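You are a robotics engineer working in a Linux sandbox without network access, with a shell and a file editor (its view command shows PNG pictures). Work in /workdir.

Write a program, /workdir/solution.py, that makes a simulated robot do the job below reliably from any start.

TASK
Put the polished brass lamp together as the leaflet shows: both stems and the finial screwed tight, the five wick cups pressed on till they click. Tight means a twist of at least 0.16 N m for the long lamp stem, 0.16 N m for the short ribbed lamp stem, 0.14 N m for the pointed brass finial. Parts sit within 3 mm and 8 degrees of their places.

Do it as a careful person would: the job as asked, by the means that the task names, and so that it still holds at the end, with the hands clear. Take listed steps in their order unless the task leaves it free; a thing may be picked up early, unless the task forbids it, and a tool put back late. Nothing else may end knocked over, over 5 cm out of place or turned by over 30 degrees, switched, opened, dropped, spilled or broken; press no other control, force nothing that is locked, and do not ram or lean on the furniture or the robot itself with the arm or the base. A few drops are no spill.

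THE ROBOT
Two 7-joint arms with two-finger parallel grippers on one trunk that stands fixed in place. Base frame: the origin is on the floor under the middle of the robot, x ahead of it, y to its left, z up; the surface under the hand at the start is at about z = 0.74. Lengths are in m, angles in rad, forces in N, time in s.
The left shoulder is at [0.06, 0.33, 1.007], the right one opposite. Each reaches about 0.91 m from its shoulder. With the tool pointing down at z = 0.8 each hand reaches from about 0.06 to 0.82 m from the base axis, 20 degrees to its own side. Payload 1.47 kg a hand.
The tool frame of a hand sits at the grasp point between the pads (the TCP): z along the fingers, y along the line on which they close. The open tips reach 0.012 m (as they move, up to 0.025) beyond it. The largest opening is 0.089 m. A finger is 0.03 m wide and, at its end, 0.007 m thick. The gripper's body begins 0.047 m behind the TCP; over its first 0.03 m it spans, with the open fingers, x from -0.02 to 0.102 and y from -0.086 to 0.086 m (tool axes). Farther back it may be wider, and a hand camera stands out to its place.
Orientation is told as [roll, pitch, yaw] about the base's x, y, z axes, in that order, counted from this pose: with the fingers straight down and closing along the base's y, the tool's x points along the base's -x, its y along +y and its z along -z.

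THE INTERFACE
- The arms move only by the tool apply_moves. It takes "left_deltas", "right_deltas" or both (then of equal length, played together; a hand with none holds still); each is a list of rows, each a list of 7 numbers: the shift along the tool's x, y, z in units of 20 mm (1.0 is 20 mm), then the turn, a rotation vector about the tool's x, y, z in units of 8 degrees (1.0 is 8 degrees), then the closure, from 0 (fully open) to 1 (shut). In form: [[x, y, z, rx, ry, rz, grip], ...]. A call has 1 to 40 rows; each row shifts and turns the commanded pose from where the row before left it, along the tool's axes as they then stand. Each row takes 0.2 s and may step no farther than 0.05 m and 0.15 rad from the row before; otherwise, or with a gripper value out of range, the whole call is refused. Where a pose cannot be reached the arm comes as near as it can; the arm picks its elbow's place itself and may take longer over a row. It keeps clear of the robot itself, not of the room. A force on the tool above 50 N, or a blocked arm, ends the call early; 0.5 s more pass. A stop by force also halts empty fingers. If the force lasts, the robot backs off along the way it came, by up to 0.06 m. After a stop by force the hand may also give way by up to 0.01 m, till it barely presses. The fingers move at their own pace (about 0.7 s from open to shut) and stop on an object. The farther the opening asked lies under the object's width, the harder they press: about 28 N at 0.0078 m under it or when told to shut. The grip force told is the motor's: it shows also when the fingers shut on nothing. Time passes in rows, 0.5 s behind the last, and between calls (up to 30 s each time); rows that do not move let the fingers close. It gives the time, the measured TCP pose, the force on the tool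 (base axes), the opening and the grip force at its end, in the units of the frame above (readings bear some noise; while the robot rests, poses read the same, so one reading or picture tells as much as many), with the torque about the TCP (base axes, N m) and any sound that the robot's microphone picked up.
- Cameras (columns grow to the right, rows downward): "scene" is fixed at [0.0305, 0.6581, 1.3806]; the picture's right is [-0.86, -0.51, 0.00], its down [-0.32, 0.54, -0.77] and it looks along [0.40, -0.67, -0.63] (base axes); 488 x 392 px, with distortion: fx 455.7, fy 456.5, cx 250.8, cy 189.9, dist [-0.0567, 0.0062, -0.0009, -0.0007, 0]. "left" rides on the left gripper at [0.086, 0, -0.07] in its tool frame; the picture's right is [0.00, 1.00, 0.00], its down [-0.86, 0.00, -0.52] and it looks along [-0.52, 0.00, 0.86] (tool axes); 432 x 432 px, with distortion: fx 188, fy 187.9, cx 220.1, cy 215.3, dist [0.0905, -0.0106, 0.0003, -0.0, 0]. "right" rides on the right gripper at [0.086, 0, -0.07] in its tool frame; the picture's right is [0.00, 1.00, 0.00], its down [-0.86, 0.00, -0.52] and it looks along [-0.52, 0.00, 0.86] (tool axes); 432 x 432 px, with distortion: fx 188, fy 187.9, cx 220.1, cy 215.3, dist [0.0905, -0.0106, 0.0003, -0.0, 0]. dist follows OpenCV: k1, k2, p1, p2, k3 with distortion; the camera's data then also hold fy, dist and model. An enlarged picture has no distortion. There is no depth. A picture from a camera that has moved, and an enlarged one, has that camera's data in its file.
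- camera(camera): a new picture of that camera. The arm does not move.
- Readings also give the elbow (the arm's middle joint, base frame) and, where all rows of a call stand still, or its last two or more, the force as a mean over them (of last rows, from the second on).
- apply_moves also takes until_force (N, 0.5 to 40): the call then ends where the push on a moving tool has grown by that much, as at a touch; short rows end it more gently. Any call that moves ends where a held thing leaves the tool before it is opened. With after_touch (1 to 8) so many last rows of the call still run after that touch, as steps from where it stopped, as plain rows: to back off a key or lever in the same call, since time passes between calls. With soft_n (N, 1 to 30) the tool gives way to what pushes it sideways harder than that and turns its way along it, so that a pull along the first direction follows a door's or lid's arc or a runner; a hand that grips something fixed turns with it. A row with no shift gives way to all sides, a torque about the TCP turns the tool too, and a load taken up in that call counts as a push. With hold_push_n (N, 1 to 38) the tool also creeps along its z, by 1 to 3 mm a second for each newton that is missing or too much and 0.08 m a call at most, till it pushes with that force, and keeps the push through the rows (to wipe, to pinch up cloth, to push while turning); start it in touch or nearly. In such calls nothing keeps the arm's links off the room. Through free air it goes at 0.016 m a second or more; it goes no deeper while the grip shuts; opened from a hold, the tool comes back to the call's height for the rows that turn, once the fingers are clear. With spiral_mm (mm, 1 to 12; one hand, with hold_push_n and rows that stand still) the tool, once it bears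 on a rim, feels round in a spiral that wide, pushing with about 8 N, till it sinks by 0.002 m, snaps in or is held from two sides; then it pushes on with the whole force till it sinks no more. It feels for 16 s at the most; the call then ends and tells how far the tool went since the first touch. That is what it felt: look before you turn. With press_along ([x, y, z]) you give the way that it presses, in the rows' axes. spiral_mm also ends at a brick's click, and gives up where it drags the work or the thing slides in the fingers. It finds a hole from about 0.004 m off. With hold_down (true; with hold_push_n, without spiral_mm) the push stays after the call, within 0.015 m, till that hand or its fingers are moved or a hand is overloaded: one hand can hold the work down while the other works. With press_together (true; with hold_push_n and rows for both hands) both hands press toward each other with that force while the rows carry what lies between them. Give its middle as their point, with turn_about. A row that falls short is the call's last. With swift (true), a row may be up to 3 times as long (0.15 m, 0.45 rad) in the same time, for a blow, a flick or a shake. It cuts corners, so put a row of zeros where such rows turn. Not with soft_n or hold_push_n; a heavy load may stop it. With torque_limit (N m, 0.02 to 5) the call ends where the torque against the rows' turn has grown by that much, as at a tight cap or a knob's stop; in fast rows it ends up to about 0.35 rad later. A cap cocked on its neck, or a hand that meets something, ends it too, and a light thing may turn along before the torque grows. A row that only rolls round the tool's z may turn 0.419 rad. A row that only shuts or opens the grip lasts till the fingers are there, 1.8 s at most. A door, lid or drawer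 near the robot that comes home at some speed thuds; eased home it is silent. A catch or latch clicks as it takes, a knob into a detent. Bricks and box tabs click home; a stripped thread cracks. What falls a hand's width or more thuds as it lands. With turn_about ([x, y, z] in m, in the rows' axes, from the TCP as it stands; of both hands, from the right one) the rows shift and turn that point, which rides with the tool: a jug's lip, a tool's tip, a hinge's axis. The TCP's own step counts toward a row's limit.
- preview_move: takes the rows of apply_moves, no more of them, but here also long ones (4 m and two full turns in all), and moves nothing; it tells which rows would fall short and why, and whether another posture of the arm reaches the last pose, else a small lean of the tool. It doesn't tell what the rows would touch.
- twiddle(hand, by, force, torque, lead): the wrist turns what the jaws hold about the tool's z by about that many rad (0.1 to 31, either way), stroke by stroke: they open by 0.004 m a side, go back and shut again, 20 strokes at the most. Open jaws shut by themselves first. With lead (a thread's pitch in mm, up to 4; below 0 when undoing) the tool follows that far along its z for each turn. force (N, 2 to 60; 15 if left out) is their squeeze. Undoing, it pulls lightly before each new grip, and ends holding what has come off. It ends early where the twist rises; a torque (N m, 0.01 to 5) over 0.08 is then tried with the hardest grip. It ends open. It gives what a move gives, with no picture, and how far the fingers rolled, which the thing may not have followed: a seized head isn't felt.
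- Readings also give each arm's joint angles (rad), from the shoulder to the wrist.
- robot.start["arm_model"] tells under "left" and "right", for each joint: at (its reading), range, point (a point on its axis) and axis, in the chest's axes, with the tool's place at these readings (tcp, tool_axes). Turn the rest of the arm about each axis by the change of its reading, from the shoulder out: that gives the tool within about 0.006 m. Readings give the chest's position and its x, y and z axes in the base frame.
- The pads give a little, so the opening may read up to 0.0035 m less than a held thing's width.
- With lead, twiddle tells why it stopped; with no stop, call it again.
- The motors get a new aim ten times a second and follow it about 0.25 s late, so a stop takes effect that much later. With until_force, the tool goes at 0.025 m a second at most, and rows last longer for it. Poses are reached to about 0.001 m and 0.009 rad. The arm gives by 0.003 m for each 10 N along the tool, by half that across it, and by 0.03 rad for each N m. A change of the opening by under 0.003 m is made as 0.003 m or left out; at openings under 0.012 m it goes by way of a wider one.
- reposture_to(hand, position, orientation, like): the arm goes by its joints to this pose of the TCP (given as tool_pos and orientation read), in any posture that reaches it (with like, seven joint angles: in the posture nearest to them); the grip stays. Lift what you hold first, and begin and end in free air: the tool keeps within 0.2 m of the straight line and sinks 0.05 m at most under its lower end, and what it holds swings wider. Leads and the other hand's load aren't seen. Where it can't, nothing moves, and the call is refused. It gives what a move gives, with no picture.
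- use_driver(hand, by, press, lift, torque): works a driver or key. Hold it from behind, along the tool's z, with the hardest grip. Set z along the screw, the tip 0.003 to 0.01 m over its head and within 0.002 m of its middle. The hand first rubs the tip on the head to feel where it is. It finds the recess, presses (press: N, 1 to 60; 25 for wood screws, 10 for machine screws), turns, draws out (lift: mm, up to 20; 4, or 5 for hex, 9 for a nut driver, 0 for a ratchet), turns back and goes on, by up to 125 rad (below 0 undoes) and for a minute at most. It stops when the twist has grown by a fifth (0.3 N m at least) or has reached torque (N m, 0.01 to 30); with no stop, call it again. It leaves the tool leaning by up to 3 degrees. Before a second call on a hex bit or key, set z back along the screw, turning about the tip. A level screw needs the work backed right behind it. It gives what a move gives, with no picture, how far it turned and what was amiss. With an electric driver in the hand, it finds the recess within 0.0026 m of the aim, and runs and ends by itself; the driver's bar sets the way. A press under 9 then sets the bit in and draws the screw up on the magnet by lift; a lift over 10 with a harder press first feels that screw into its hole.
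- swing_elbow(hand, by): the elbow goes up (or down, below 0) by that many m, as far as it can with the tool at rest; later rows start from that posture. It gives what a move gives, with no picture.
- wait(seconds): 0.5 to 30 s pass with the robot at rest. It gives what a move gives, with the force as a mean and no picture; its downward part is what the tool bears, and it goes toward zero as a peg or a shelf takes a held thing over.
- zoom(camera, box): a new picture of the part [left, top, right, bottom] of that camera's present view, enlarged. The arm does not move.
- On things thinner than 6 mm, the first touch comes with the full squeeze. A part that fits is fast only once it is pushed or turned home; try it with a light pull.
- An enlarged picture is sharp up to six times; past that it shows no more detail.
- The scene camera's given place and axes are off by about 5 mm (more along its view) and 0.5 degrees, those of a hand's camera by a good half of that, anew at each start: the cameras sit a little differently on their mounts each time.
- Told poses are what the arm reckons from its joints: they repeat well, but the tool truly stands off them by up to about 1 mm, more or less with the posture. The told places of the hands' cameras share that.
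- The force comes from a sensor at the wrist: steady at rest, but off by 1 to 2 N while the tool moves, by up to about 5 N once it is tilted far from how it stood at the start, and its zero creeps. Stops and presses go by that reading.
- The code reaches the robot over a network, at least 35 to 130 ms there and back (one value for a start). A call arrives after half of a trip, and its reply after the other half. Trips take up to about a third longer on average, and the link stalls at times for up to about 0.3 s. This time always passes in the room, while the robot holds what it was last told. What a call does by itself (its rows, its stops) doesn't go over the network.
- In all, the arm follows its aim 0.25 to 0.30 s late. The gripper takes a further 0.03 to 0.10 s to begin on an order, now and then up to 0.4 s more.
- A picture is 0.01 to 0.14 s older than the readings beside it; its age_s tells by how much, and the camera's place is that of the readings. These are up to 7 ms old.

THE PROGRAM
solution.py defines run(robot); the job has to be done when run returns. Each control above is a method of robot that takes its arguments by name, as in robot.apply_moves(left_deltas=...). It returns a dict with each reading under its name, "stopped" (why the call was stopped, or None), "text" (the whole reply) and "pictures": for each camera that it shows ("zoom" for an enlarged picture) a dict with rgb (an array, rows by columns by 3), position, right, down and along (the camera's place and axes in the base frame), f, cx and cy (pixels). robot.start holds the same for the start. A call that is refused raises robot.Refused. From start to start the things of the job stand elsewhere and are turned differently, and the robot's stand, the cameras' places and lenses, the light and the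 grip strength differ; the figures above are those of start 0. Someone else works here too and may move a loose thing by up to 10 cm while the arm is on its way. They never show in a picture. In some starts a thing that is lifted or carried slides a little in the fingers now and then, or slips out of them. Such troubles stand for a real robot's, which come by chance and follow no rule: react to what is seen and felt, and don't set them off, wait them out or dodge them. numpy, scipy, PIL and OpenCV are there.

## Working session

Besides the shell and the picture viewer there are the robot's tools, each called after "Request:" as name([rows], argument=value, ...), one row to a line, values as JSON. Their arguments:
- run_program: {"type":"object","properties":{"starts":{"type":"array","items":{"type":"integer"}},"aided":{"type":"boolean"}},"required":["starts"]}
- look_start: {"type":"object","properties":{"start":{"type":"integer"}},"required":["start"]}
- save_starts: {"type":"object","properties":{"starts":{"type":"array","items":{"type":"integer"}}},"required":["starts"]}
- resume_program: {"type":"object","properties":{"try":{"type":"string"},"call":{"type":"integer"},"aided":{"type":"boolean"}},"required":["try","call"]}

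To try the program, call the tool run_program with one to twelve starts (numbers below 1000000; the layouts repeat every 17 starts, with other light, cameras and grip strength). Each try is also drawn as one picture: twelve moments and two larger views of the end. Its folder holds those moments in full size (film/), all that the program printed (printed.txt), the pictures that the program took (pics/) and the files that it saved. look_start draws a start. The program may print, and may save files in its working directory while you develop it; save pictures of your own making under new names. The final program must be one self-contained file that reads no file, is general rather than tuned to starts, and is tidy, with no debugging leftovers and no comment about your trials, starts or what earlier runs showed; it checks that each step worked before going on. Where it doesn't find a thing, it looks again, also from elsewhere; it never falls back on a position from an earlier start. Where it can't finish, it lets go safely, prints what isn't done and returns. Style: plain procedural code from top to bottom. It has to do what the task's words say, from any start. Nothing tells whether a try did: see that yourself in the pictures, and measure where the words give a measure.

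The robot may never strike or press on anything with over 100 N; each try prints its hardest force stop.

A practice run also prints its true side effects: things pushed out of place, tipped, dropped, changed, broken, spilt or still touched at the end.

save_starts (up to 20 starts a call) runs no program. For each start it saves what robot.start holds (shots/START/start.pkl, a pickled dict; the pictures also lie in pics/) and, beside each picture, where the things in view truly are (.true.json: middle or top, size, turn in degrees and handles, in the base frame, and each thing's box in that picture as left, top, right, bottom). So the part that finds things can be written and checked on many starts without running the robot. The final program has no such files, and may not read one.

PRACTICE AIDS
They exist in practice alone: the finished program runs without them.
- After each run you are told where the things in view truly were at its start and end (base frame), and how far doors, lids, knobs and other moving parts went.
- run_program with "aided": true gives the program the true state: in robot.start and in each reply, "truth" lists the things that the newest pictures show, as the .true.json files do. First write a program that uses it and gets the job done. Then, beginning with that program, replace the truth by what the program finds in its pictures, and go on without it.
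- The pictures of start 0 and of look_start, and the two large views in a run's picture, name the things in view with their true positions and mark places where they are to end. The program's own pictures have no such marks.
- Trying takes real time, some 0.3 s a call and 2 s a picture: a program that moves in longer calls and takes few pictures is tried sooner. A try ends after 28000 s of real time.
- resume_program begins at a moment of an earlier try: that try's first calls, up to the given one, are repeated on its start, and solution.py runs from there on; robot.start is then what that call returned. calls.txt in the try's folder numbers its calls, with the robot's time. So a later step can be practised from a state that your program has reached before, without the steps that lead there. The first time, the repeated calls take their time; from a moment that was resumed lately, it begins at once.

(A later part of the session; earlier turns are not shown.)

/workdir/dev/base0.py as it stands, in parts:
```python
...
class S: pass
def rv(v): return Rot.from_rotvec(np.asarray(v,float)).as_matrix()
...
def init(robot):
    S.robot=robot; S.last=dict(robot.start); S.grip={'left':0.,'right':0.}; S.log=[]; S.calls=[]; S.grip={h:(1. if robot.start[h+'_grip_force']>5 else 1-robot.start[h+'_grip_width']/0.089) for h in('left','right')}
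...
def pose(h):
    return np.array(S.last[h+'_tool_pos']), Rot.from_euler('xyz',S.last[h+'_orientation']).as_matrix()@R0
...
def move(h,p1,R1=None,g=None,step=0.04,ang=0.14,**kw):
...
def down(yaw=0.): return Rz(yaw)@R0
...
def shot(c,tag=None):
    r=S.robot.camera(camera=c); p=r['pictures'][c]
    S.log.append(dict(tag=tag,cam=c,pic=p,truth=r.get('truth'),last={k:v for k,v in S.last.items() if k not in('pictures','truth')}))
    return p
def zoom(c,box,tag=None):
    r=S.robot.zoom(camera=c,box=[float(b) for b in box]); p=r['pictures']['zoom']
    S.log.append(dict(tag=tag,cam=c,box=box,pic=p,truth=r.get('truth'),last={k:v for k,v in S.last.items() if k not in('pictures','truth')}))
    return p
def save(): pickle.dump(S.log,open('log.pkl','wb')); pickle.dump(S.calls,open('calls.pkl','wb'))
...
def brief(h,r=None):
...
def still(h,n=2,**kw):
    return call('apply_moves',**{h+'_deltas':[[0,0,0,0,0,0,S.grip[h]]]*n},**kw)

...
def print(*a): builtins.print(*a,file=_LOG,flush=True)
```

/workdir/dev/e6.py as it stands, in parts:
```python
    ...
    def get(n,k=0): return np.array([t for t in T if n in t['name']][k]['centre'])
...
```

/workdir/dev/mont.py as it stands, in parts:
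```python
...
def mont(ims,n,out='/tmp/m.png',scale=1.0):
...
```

View /tmp/m.png

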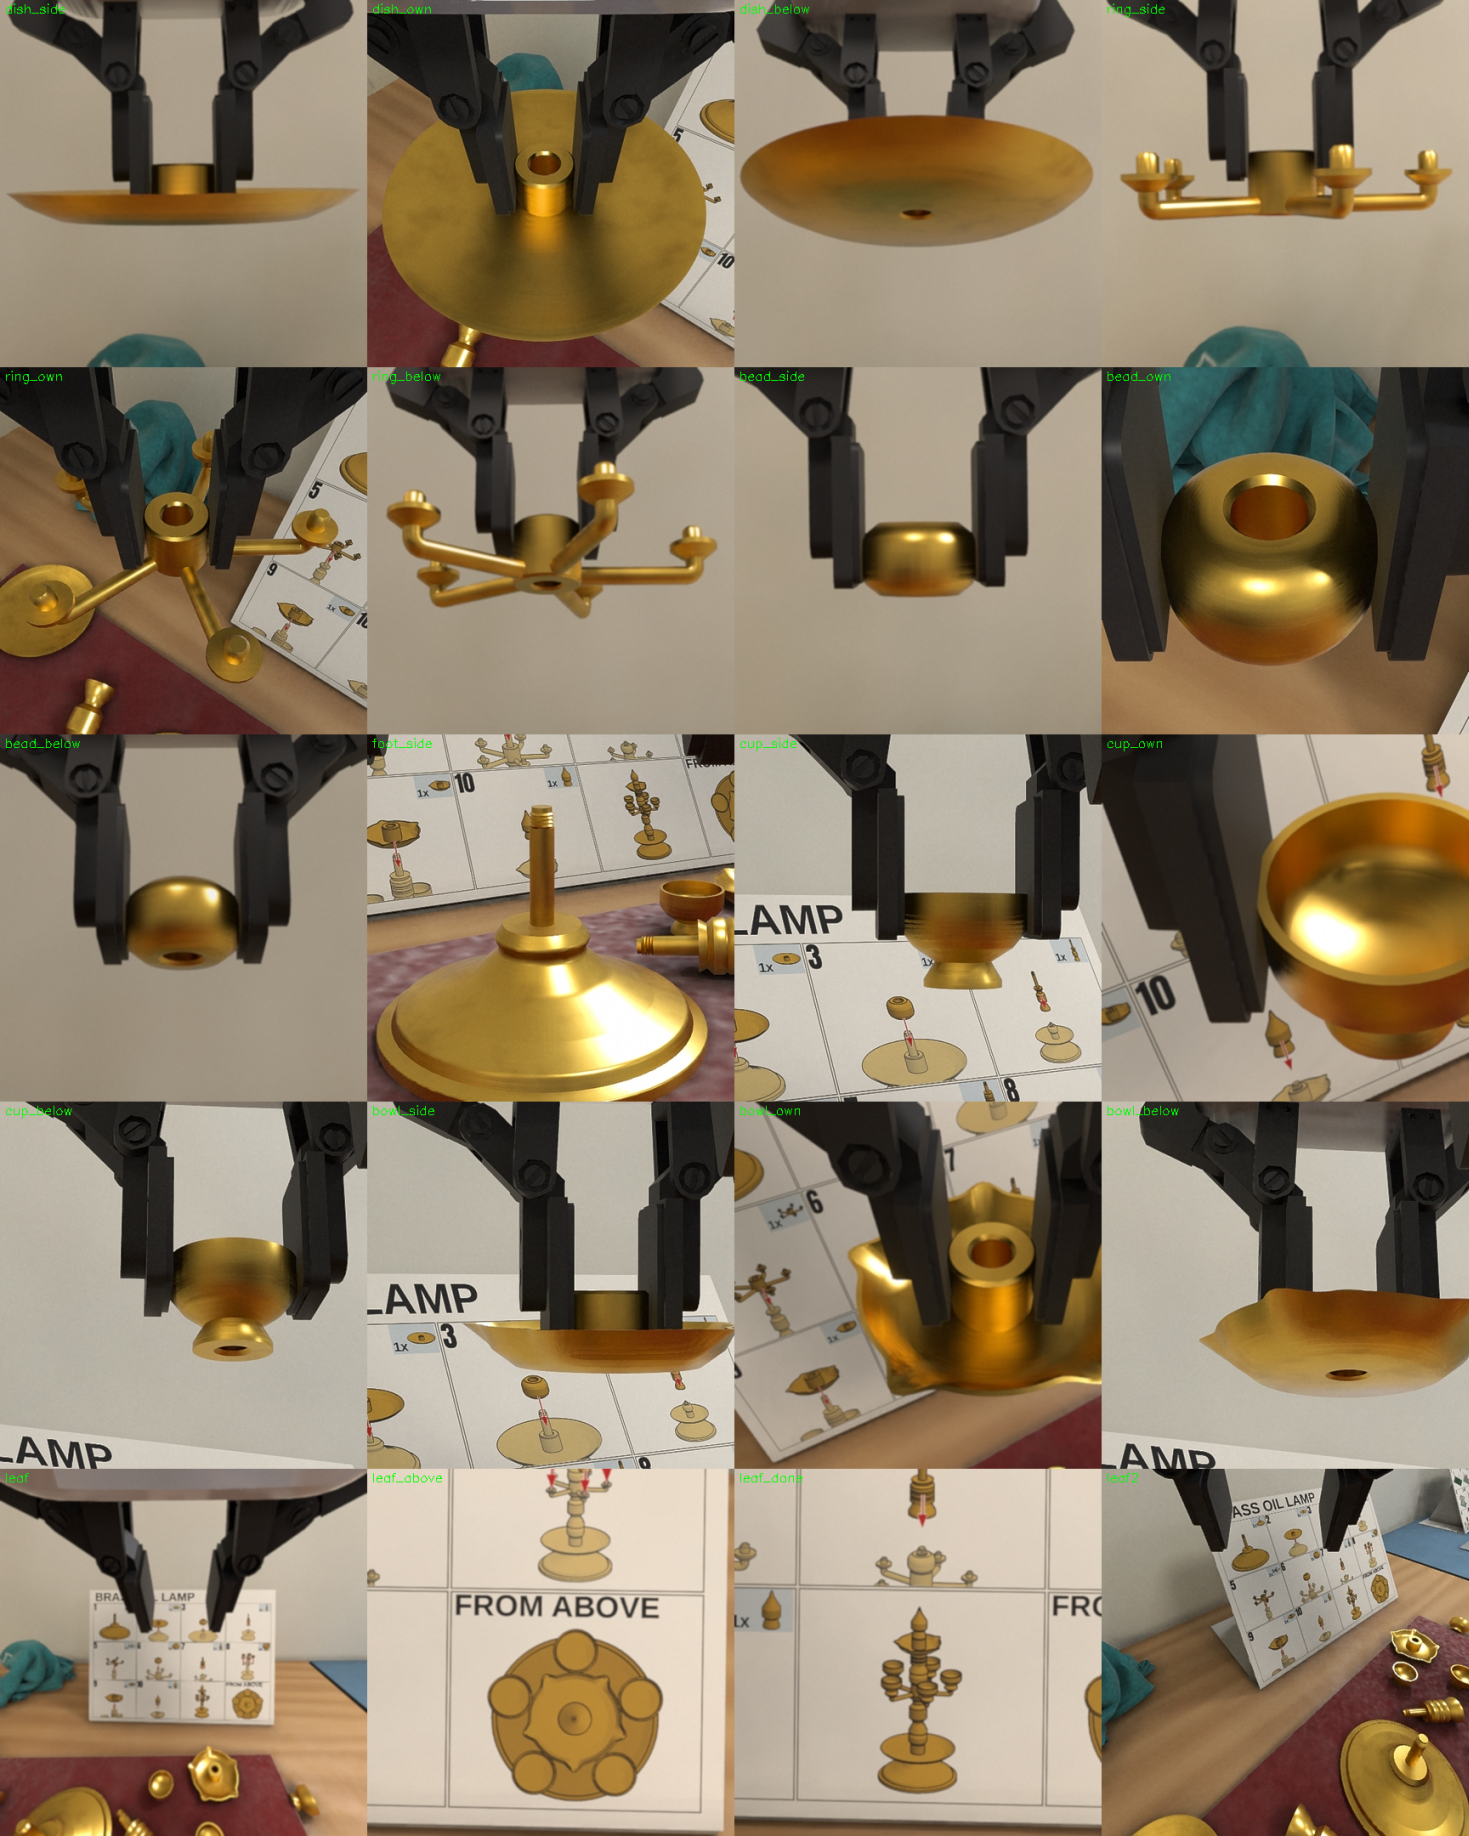

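```bash
cd /workdir; ls; ls dev runs; cat dev/base0.py; cat dev/kin0.py
```

```text
dev
pics
runs
shots
solution.py
start0
dev:
base0.py
dev.txt
e1.py
e2.py
e3.py
e4.py
e5.py
e6.py
kin0.py
mont.py
prof.py

runs:
002_start7
003_start0
004_start0
005_start17
006_start17
006_start34
006_start51
006_start68
007_start17
007_start68
008_start68
009_start68
010_start68
import numpy as np, cv2, pickle
from scipy.spatial.transform import Rotation as Rot
R0=np.diag([-1.,1.,-1.])
class S: pass
def rv(v): return Rot.from_rotvec(np.asarray(v,float)).as_matrix()
def Rz(a): return rv([0,0,a])
def unit(v): v=np.asarray(v,float); return v/np.linalg.norm(v)
def init(robot):
    S.robot=robot; S.last=dict(robot.start); S.grip={'left':0.,'right':0.}; S.log=[]; S.calls=[]; S.grip={h:(1. if robot.start[h+'_grip_force']>5 else 1-robot.start[h+'_grip_width']/0.089) for h in('left','right')}
def call(name,**kw):
    r=getattr(S.robot,name)(**kw)
    S.last.update({k:v for k,v in r.items()})
    S.calls.append((name,kw,{k:v for k,v in r.items() if k not in('pictures','truth')}))
    return r
def pose(h):
    return np.array(S.last[h+'_tool_pos']), Rot.from_euler('xyz',S.last[h+'_orientation']).as_matrix()@R0
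def rows_to(p,R,p1,R1,g,step=0.04,ang=0.14):
    w=Rot.from_matrix(R.T@R1).as_rotvec()
    n=max(1,int(np.ceil(max(np.linalg.norm(p1-p)/step,np.linalg.norm(w)/ang))))
    rows=[]
    for i in range(n):
        Ri=R@rv(w*i/n)
        rows.append([*(Ri.T@(p1-p)/n/0.02),*(w/n/np.radians(8)),g])
    return [[float(x) for x in r] for r in rows]
def move(h,p1,R1=None,g=None,step=0.04,ang=0.14,**kw):
    p,R=pose(h)
    if R1 is None: R1=R
    if g is not None: S.grip[h]=g
    rows=rows_to(p,R,np.array(p1,float),R1,S.grip[h],step,ang)
    for i in range(0,len(rows),40):
        r=call('apply_moves',**{h+'_deltas':rows[i:i+40]},**kw)
        if r['stopped']: break
    return r
def grip(h,g,n=1):
    S.grip[h]=float(g)
    return call('apply_moves',**{h+'_deltas':[[0,0,0,0,0,0,float(g)]]*n})
def down(yaw=0.): return Rz(yaw)@R0
def project(pic,P):
    d=np.asarray(P,float)-pic['position']
    x=d@pic['right']/(d@pic['along']); y=d@pic['down']/(d@pic['along'])
    if 'dist' in pic:
        k1,k2,p1,p2,k3=pic['dist']; r2=x*x+y*y; s=1+k1*r2+k2*r2*r2
        x,y=x*s+2*p1*x*y+p2*(r2+2*x*x), y*s+p1*(r2+2*y*y)+2*p2*x*y
    return np.stack([pic['cx']+pic['f']*x,pic['cy']+pic.get('fy',pic['f'])*y],-1)
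def shot(c,tag=None):
    r=S.robot.camera(camera=c); p=r['pictures'][c]
    S.log.append(dict(tag=tag,cam=c,pic=p,truth=r.get('truth'),last={k:v for k,v in S.last.items() if k not in('pictures','truth')}))
    return p
def zoom(c,box,tag=None):
    r=S.robot.zoom(camera=c,box=[float(b) for b in box]); p=r['pictures']['zoom']
    S.log.append(dict(tag=tag,cam=c,box=box,pic=p,truth=r.get('truth'),last={k:v for k,v in S.last.items() if k not in('pictures','truth')}))
    return p
def save(): pickle.dump(S.log,open('log.pkl','wb')); pickle.dump(S.calls,open('calls.pkl','wb'))
def handcam(h):
    p,R=pose(h); c=S.robot.start['pictures'][h]
    out={k:c[k] for k in('f','fy','cx','cy','dist')}
    out.update(position=p+R@[0.086,0,-0.07],right=R@[0,1,0],down=R@[-0.856,0,-0.517],along=R@[-0.517,0,0.856])
    return out
def zoom_at(h,P,rad,tag=None):
    c=handcam(h); u=project(c,P); s=max(36,c['f']*rad/((P-c['position'])@c['along']))
    u=np.clip(u,s,432-s)
    return zoom(h,[u[0]-s,u[1]-s,u[0]+s,u[1]+s],tag)
def aim(P,dist,Rt):
    # tool pose with camera axis through P
    return np.asarray(P)-dist*(Rt@[-0.517,0,0.856])-Rt@[0.086,0,-0.07]
def brief(h,r=None):
    L=S.last
    s=f"t={L['clock']} p={L[h+'_tool_pos']} o={L[h+'_orientation']} F={L[h+'_wrist_force']} T={L[h+'_ft_torque']} w={L[h+'_grip_width']} gf={L[h+'_grip_force']}"
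    if r is not None:
        ex={k:v for k,v in r.items() if not k.startswith(('left_','right_','chest','text','pictures','truth','clock','stopped in','left joints','right joints')) and v is not None}
        if 'stopped' in ex: ex['stopped']=ex['stopped'][:90]
        s+=' '+str(ex)
        tl=[l for l in r['text'].split('\n') if l.split(':')[0] not in r]
        if tl: s+=' TEXT '+str(tl)
    return s
def truth(n,c='scene'):
    r=S.robot.camera(camera=c)
    return [(t['name'],t['centre'],t['yaw'],t['tilt'],{k:v for k,v in t.items() if k not in('name','centre','yaw','tilt','size','foot_top_z','box')}) for t in r['truth'] if any(x in t['name'] for x in n.split('|')) and 'yaw' in t]
def settle(h,p,R=None,n=2):
    for i in range(n): r=move(h,p,R)
    return r
def W(w): return float(np.clip(1-w/0.089,0,1))
def still(h,n=2,**kw):
    return call('apply_moves',**{h+'_deltas':[[0,0,0,0,0,0,S.grip[h]]]*n},**kw)

import builtins
_LOG=open('dev.txt','w')
def print(*a): builtins.print(*a,file=_LOG,flush=True)
import pickle,numpy as np
from base0 import R0,rv,Rot
st=pickle.load(open('../shots/0/start.pkl','rb'))
def fk(M,q):
    R=np.eye(3);t=np.zeros(3);P=[];A=[]
    for p,a,d in zip(np.array(M['point']),np.array(M['axis']),q-np.array(M['at'])):
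        a=a/np.linalg.norm(a)
        P.append(R@p+t);A.append(R@a); Q=rv(a*d); t=t+R@(p-Q@p); R=R@Q
    return R@M['tcp']+t+[0,0,1.0071],R@np.array(M['tool_axes']).T,np.array(P)+[0,0,1.0071],np.array(A)
def track(M,q,p1,R1,n=3):
    for i in range(n):
        p,R,P,A=fk(M,q); J=np.vstack([np.cross(A,p-P).T,A.T])
        e=np.r_[p1-p,Rot.from_matrix(R1@R.T).as_rotvec()]
        q=q+np.linalg.pinv(J)@e
    return q
if __name__=='__main__':
    C=pickle.load(open('../runs/007_start68/calls.pkl','rb'))
    h='left'; M=st['arm_model'][h]
    r=C[0][2]; p=np.array(r[h+'_tool_pos']); R=Rot.from_euler('xyz',r[h+'_orientation']).as_matrix()@R0; q=np.array(r[h+'_joint angles'])
    for n,kw,r in C[1:42]:
        if n!='apply_moves': continue
        for row in kw[h+'_deltas']:
            p=p+R@row[:3]*0.02; R=R@rv(np.array(row[3:6])*np.radians(8)); q=track(M,q,p,R)
        pm=np.array(r[h+'_tool_pos']); qm=np.array(r[h+'_joint angles'])
        print(len(kw[h+'_deltas']),np.round((pm-p)*1e3,1),np.round((fk(M,qm)[0]-pm)*1e3,1),np.round(qm-q,2),bool(r['stopped']))
        q=qm
        if r['stopped']: p=pm;R=Rot.from_euler('xyz',r[h+'_orientation']).as_matrix()@R0
```

View /workdir/start0/pics/000_scene.png

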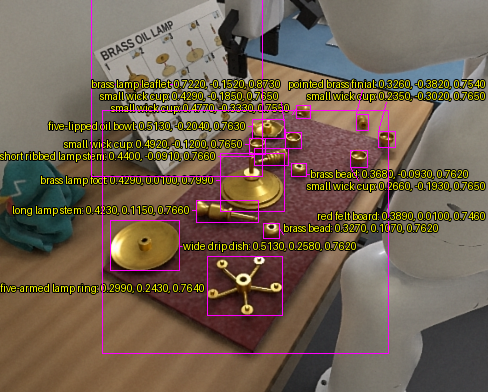

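```bash
cd /workdir/dev; cat mont.py; cat > /tmp/v1.py <<'E'
import pickle,numpy as np,cv2,sys
sys.path.insert(0,'/workdir/dev')
from mont import mont
L=pickle.load(open('/workdir/runs/003_start0/log.pkl','rb'))
print([(i,e['tag'],e['cam'],e['pic']['rgb'].shape[0],round(e['pic']['f'])) for i,e in enumerate(L)])
print({k:(v if k!='rgb' else 0) for k,v in L[3]['pic'].items()})
E
python3 /tmp/v1.py; cat ../shots/0/pics/000_scene.true.json | head -c 900
```

```text
import cv2,numpy as np,sys
def mont(ims,n,out='/tmp/m.png',scale=1.0):
    h=max(i.shape[0] for i in ims);w=max(i.shape[1] for i in ims)
    rows=(len(ims)+n-1)//n
    M=np.zeros((rows*h,n*w,3),np.uint8)
    for k,i in enumerate(ims):
        if i.ndim==2: i=np.dstack([i]*3)
        M[k//n*h:k//n*h+i.shape[0],k%n*w:k%n*w+i.shape[1]]=i
    if scale!=1: M=cv2.resize(M,None,fx=scale,fy=scale,interpolation=cv2.INTER_AREA)
    cv2.imwrite(out,M)
if __name__=='__main__':
    n=int(sys.argv[1]); sc=float(sys.argv[2])
    mont([cv2.imread(f) for f in sys.argv[3:]],n,scale=sc)
[(0, 'ring', 'left', 432, 698), (1, 'ring', 'left', 432, 695), (2, 'ring', 'left', 432, 817), (3, 'dish', 'left', 432, 700), (4, 'dish', 'left', 432, 696), (5, 'dish', 'left', 432, 925), (6, 'long', 'left', 432, 746), (7, 'long', 'left', 432, 745), (8, 'long', 'left', 432, 991), (9, 'bead', 'left', 432, 1131), (10, 'bead', 'left', 432, 1131), (11, 'bead', 'left', 432, 1131), (12, 'foot', 'left', 432, 762), (13, 'foot', 'left', 432, 761), (14, 'foot', 'left', 432, 762), (15, None, 'left', 432, 188), (16, 'short', 'right', 432, 1131), (17, 'short', 'right', 432, 1131), (18, 'short', 'right', 432, 1132), (19, 'bowl', 'right', 432, 1036), (20, 'bowl', 'right', 432, 1043), (21, 'bowl', 'right', 432, 1131), (22, 'cup', 'right', 432, 1131), (23, 'cup', 'right',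 432, 1131), (24, 'cup', 'right', 432, 1132), (25, 'cupt', 'right', 432, 1131), (26, 'cupt', 'right', 432, 1132), (27, 'cupt', 'right', 432, 1131), (28, 'finial', 'right', 432, 1131), (29, 'finial', 'right', 432, 1131), (30, 'finial', 'right', 432, 1132), (31, None, 'right', 432, 188)]
{'position': array([0.5119, 0.2588, 1.0026]), 'right': array([-4.0e-04,  1.0e+00, -2.6e-03]), 'down': array([1.0e+00, 4.0e-04, 7.6e-03]), 'along': array([ 0.0076, -0.0026, -1.    ]), 'f': 699.5, 'cx': 217.2, 'cy': 215.9, 'age_s': 0.083, 'rgb': 0}
{"time_s": 0.0, "things": [{"name": "wide drip dish", "centre": [0.513, 0.258, 0.762], "size": [0.127, 0.127, 0.02], "yaw": -38.0, "tilt": 0, "foot_top_z": [0.752, 0.772], "box": [110, 220, 179, 270]}, {"name": "brass bead", "centre": [0.327, 0.107, 0.762], "size": [0.032, 0.032, 0.02], "yaw": 6.0, "tilt": 0, "foot_top_z": [0.752, 0.772], "box": [263, 223, 279, 238]}, {"name": "five-armed lamp ring", "centre": [0.299, 0.243, 0.764], "size": [0.125, 0.119, 0.024], "yaw": 110.0, "tilt": 0, "foot_top_z": [0.752, 0.776], "box": [207, 256, 282, 315]}, {"name": "brass bead", "centre": [0.368, -0.093, 0.762], "size": [0.032, 0.032, 0.02], "yaw": -164.0, "tilt": 0, "foot_top_z": [0.752, 0.772], "box": [291, 163, 306, 176]}, {"name": "five-lipped oil bowl", "centre": [0.513, -0.204, 0.763], "size": [0.079, 0.079, 0.022], "yaw": 94.0, "tilt": 0, "foot_top_z": [0.752, 0.774], "box": [252, 119, 284,
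```

```bash
cd /workdir/dev; cat > /tmp/v1.py <<'E'
import pickle,numpy as np,cv2,sys
sys.path.insert(0,'/workdir/dev')
from mont import mont
L=pickle.load(open('/workdir/runs/003_start0/log.pkl','rb'))
ims=[]
for i in (1,7,10,13,17,20,23,26,29):
    a=L[i]['pic']['rgb']; f=cv2.GaussianBlur(a.astype(np.float32),(0,0),0.8)
    y=np.log((f[...,1]+6)/(f[...,2]+6))
    ims+= [a[...,::-1], np.clip(y*200,0,255).astype(np.uint8)]
mont(ims,6,scale=0.7)
E
python3 /tmp/v1.py
```

```text
(no output)
```

View /tmp/m.png

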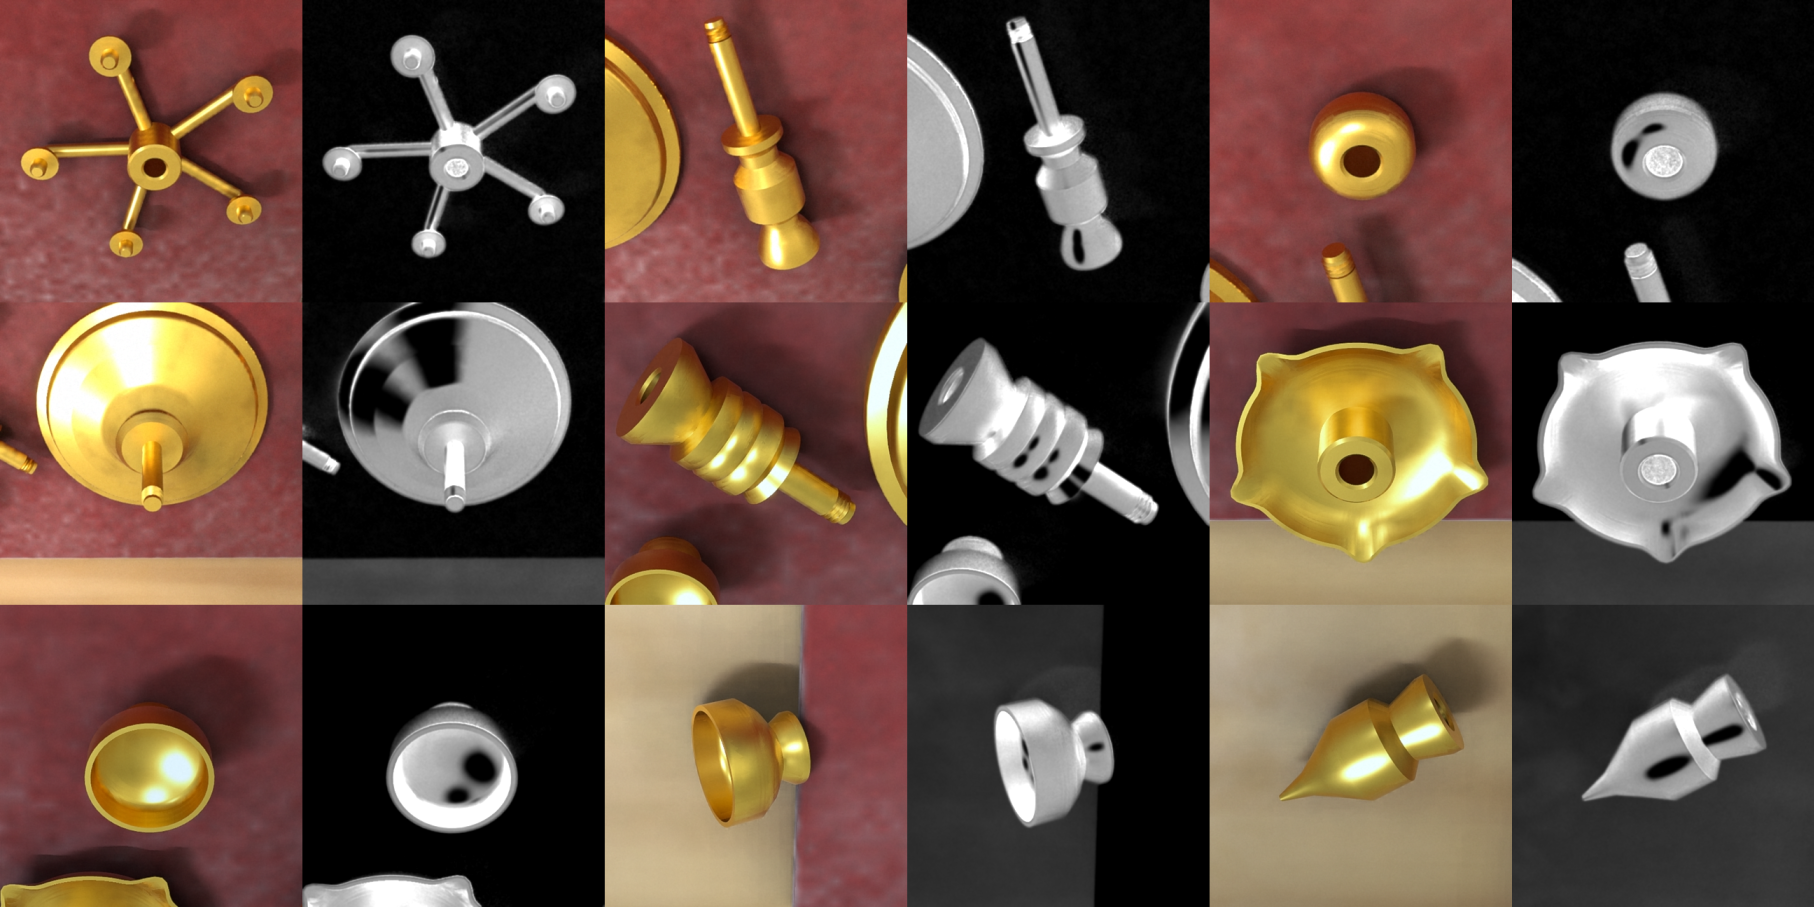

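```bash
cd /workdir/dev; cat > /tmp/v1.py <<'E'
import pickle,numpy as np,cv2,sys
sys.path.insert(0,'/workdir/dev')
from mont import mont
from scipy.spatial.transform import Rotation as Rot
R0=np.diag([-1.,1.,-1.])
np.set_printoptions(precision=4,suppress=True,linewidth=150)
for run in ('004_start0','010_start68'):
  L=pickle.load(open(f'/workdir/runs/{run}/log.pkl','rb'))
  for i,e in enumerate(L):
    p=e['pic'];h=e['cam']
    if h=='scene' or (run[1]=='1' and 'own' not in str(e['tag'])): continue
    R=Rot.from_euler('xyz',e['last'][h+'_orientation']).as_matrix()@R0
    print(i,e['tag'],h,np.round(e.get('box',[0])),p['rgb'].shape[:2],p['f'],p['cx'],p['cy'],R.T@p['along'],R.T@(p['position']-e['last'][h+'_tool_pos']))
L=pickle.load(open(f'/workdir/runs/004_start0/log.pkl','rb'))
mont([e['pic']['rgb'][...,::-1] for e in L if e['tag'] and (e['tag'].startswith('g_') or e['tag'].startswith('own'))][:12],4,scale=0.9)
E
python3 /tmp/v1.py; python3 -c "
import pickle,numpy as np
s=pickle.load(open('/workdir/shots/0/start.pkl','rb'));print(s['arm_model']['left']); print(list(s))
for k in range(17):
  s=pickle.load(open(f'/workdir/shots/{k}/start.pkl','rb'));print(s['left_tool_pos'],s['right_tool_pos'],s['chest position'],s['pictures']['left']['f']) if k%4==1 else 0"
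```

```text
0 g_side left [120. 154. 302. 336.] (432, 432) 457.1 237.1 148.3 [-0.5167  0.0004  0.8562] [ 0.0863  0.0002 -0.07  ]
1 g_side2 left [177. 164. 249. 236.] (432, 432) 1133.3 258.9 310.2 [-0.5164  0.0015  0.8564] [ 0.0856  0.001  -0.0701]
2 g_front left [119. 154. 301. 335.] (432, 432) 458.0 239.2 149.7 [-0.518  -0.0003  0.8554] [ 0.0865  0.0005 -0.0696]
3 g_w0.089 left [176. 163. 248. 235.] (432, 432) 1133.3 262.4 312.5 [-0.5183  0.0012  0.8551] [ 0.0865  0.0003 -0.0694]
4 own0.089 right [0] (432, 432) 188.0 220.1 215.3 [-0.5173 -0.0016  0.8558] [ 0.0861  0.0001 -0.069 ]
5 g_w0.045 left [176. 163. 248. 235.] (432, 432) 1133.3 262.4 312.5 [-0.5183  0.0011  0.8551] [ 0.0864  0.0003 -0.0695]
6 own0.045 right [0] (432, 432) 188.0 220.1 215.3 [-0.5173 -0.0016  0.8558] [ 0.086  -0.     -0.0687]
7 g_w0.024 left [176. 163. 248. 235.] (432, 432) 1133.3 262.4 312.5 [-0.5183  0.0011  0.8551] [ 0.0864  0.0003 -0.0695]
8 own0.024 right [0] (432, 432) 188.0 220.1 215.3 [-0.5173 -0.0015  0.8558] [ 0.086  -0.     -0.0687]
9 g_w0 left [176. 163. 248. 235.] (432, 432) 1133.3 262.4 312.5 [-0.5183  0.0011  0.8551] [ 0.0864  0.0003 -0.0695]
10 own0 right [0] (432, 432) 188.0 220.1 215.3 [-0.5173 -0.0015  0.8558] [ 0.086  -0.     -0.0687]
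11 pre left [0] (432, 432) 188.0 220.1 215.3 [-0.5177 -0.0001  0.8556] [ 0.0858  0.0001 -0.0701]
1 dish_own left [ 99. 137. 341. 378.] (432, 432) 349.0 215.7 144.6 [-0.516  -0.0001  0.8566] [ 0.0869 -0.0002 -0.0694]
4 ring_own left [105. 133. 334. 362.] (432, 432) 366.5 216.4 157.6 [-0.5167  0.0008  0.8562] [ 0.0864  0.0004 -0.0694]
7 bead_own left [177. 217. 264. 305.] (432, 432) 933.3 213.5 -7.2 [-0.5172 -0.001   0.8559] [ 0.0868 -0.0002 -0.0694]
11 cup_own right [202. 219. 287. 304.] (432, 432) 964.5 90.5 -15.0 [-0.5166 -0.002   0.8563] [ 0.0857 -0.0004 -0.0691]
14 bowl_own right [170. 171. 342. 343.] (432, 432) 486.2 128.1 114.9 [-0.5175 -0.0022  0.8557] [ 0.0857 -0.0002 -0.0688]
{'at': [0.69708, -0.20996, -0.02077, 1.93173, -0.00401, 1.42052, -2.46336], 'range': [[-3.05433, 3.05433], [-2.02458, 2.05949], [-3.05433, 3.05433], [-0.05236, 3.15905], [-3.05433, 3.05433], [-1.65806, 3.10669], [-3.05433, 3.05433]], 'point': [[0.06, 0.33, 0.0], [0.06, 0.33, 0.0], [0.0132, 0.3692, 0.2866], [0.0532, 0.3371, 0.2975], [0.3263, 0.1178, 0.3226], [0.3263, 0.1178, 0.3226], [0.3855, 0.0702, 0.2255]], 'axis': [[0.0, 0.0, -1.0], [0.642, 0.7667, 0.0], [0.1599, -0.1339, -0.978], [0.6263, 0.7796, -0.0043], [-0.7703, 0.6197, 0.1504], [0.6268, 0.7792, -0.0003], [0.0008, -0.0002, 1.0]], 'slides': [False, False, False, False, False, False, False], 'tcp': [0.3854, 0.0702, 0.0757], 'tool_axes': [[-1.0, -0.0008, 0.0008], [-0.0008, 1.0, 0.0002], [-0.0008, 0.0002, -1.0]]}
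['stopped', 'text', 'clock', 'left_tool_pos', 'left_orientation', 'left_wrist_force', 'left_ft_torque', 'left_grip_width', 'left_grip_force', 'left_joint angles', 'left_elbow', 'right_tool_pos', 'right_orientation', 'right_wrist_force', 'right_ft_torque', 'right_grip_width', 'right_grip_force', 'right_joint angles', 'right_elbow', 'chest position', 'chest axes', 'pictures', 'arm_model']
[0.4356, 0.1554, 1.0018] [0.4045, -0.2245, 1.04] [0.0001, -0.0, 1.0068] 188.0
[0.4522, 0.0966, 1.0343] [0.4232, -0.1882, 1.0571] [0.0001, 0.0, 1.007] 188.0
[0.4757, 0.1167, 1.057] [0.4773, -0.3076, 1.0387] [0.0001, 0.0002, 1.0073] 188.0
[0.4626, 0.0026, 1.0148] [0.444, -0.4617, 1.0038] [0.0002, 0.0, 1.007] 188.0
```

View /tmp/m.png

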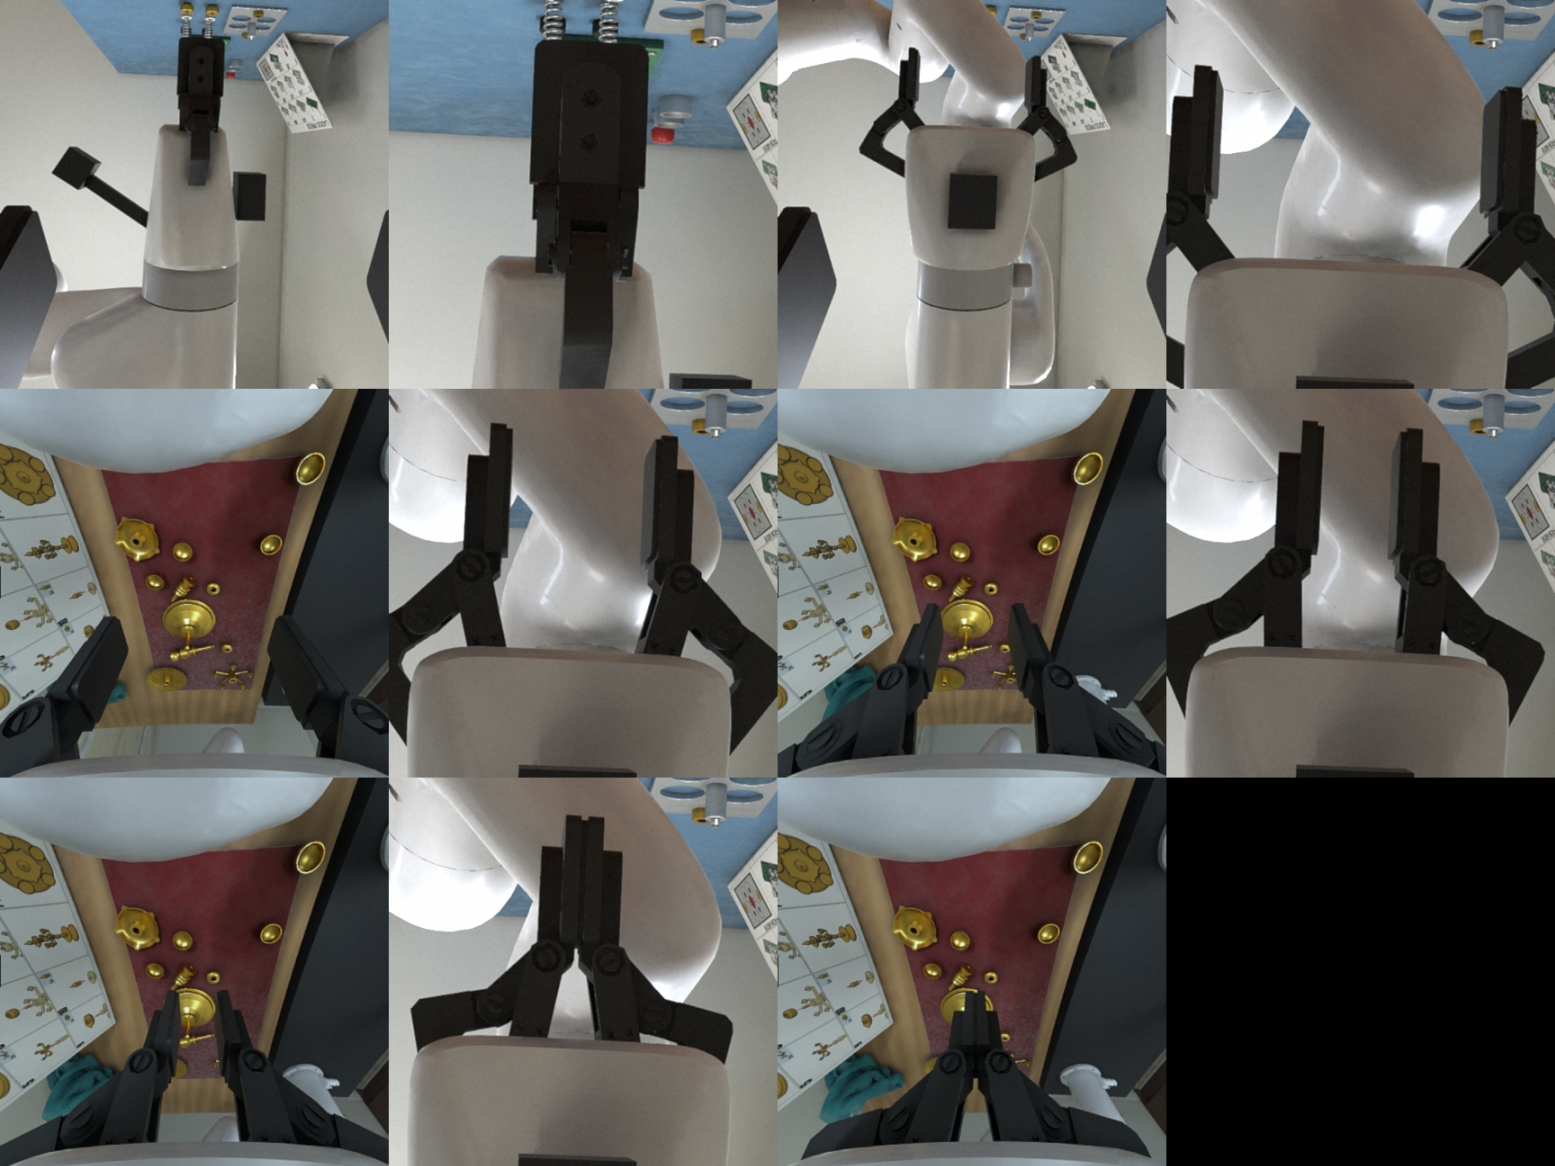

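```bash
cd /workdir/dev; cat > e7.py <<'E'

def lean(az,t): return rv(np.array([-np.sin(az),np.cos(az),0])*-t)
def goyaw(h,p1,yaw0,yaw1,tilt):
    s=1 if h=='left' else -1
    p,R=pose(h); n=int(abs(yaw1-yaw0)/2)+1
    for i in range(1,n+1):
        y=yaw0+(yaw1-yaw0)*i/n
        R1=down(y)@rv([0,-tilt*i/n,0])
        r=move(h,p+(p1-p)*i/n,R1)
    r=move(h,p1,R1); still(h,1)
    print(h,brief(h,r),S.last[h+'_joint angles'])
def run(robot):
    init(robot)
    for h,s in(('left',1),('right',-1)):
        p,R=pose(h); move(h,[p[0],p[1],1.08]); move(h,[0.28,s*0.52,1.10],down(0))
    for h,s in(('left',1),('right',-1)):
        y0=0
        for k,(x,y,z,yaw,tilt) in enumerate([(0.30,0.33,1.04,0,0.),(0.30,0.09,1.04,0,0.0),(0.55,0.12,1.05,0,0.0),(0.47,0.14,1.04,np.pi,0.),(0.50,0.32,1.05,1.5*np.pi,0.3)]):
            goyaw(h,np.array([x,s*y,z]),y0,s*yaw,tilt); y0=s*yaw
            shot(h,f'{h}{k}')
            for b in(0,144):
                for a in(0,144,288):
                    zoom(h,[a,b,a+144,b+144],f'{h}{k}')
        goyaw(h,np.array([0.28,s*0.52,1.10]),y0,0,0)
    save()
E
cat base0.py e7.py > ../solution.py
```

```text
(no output)
```

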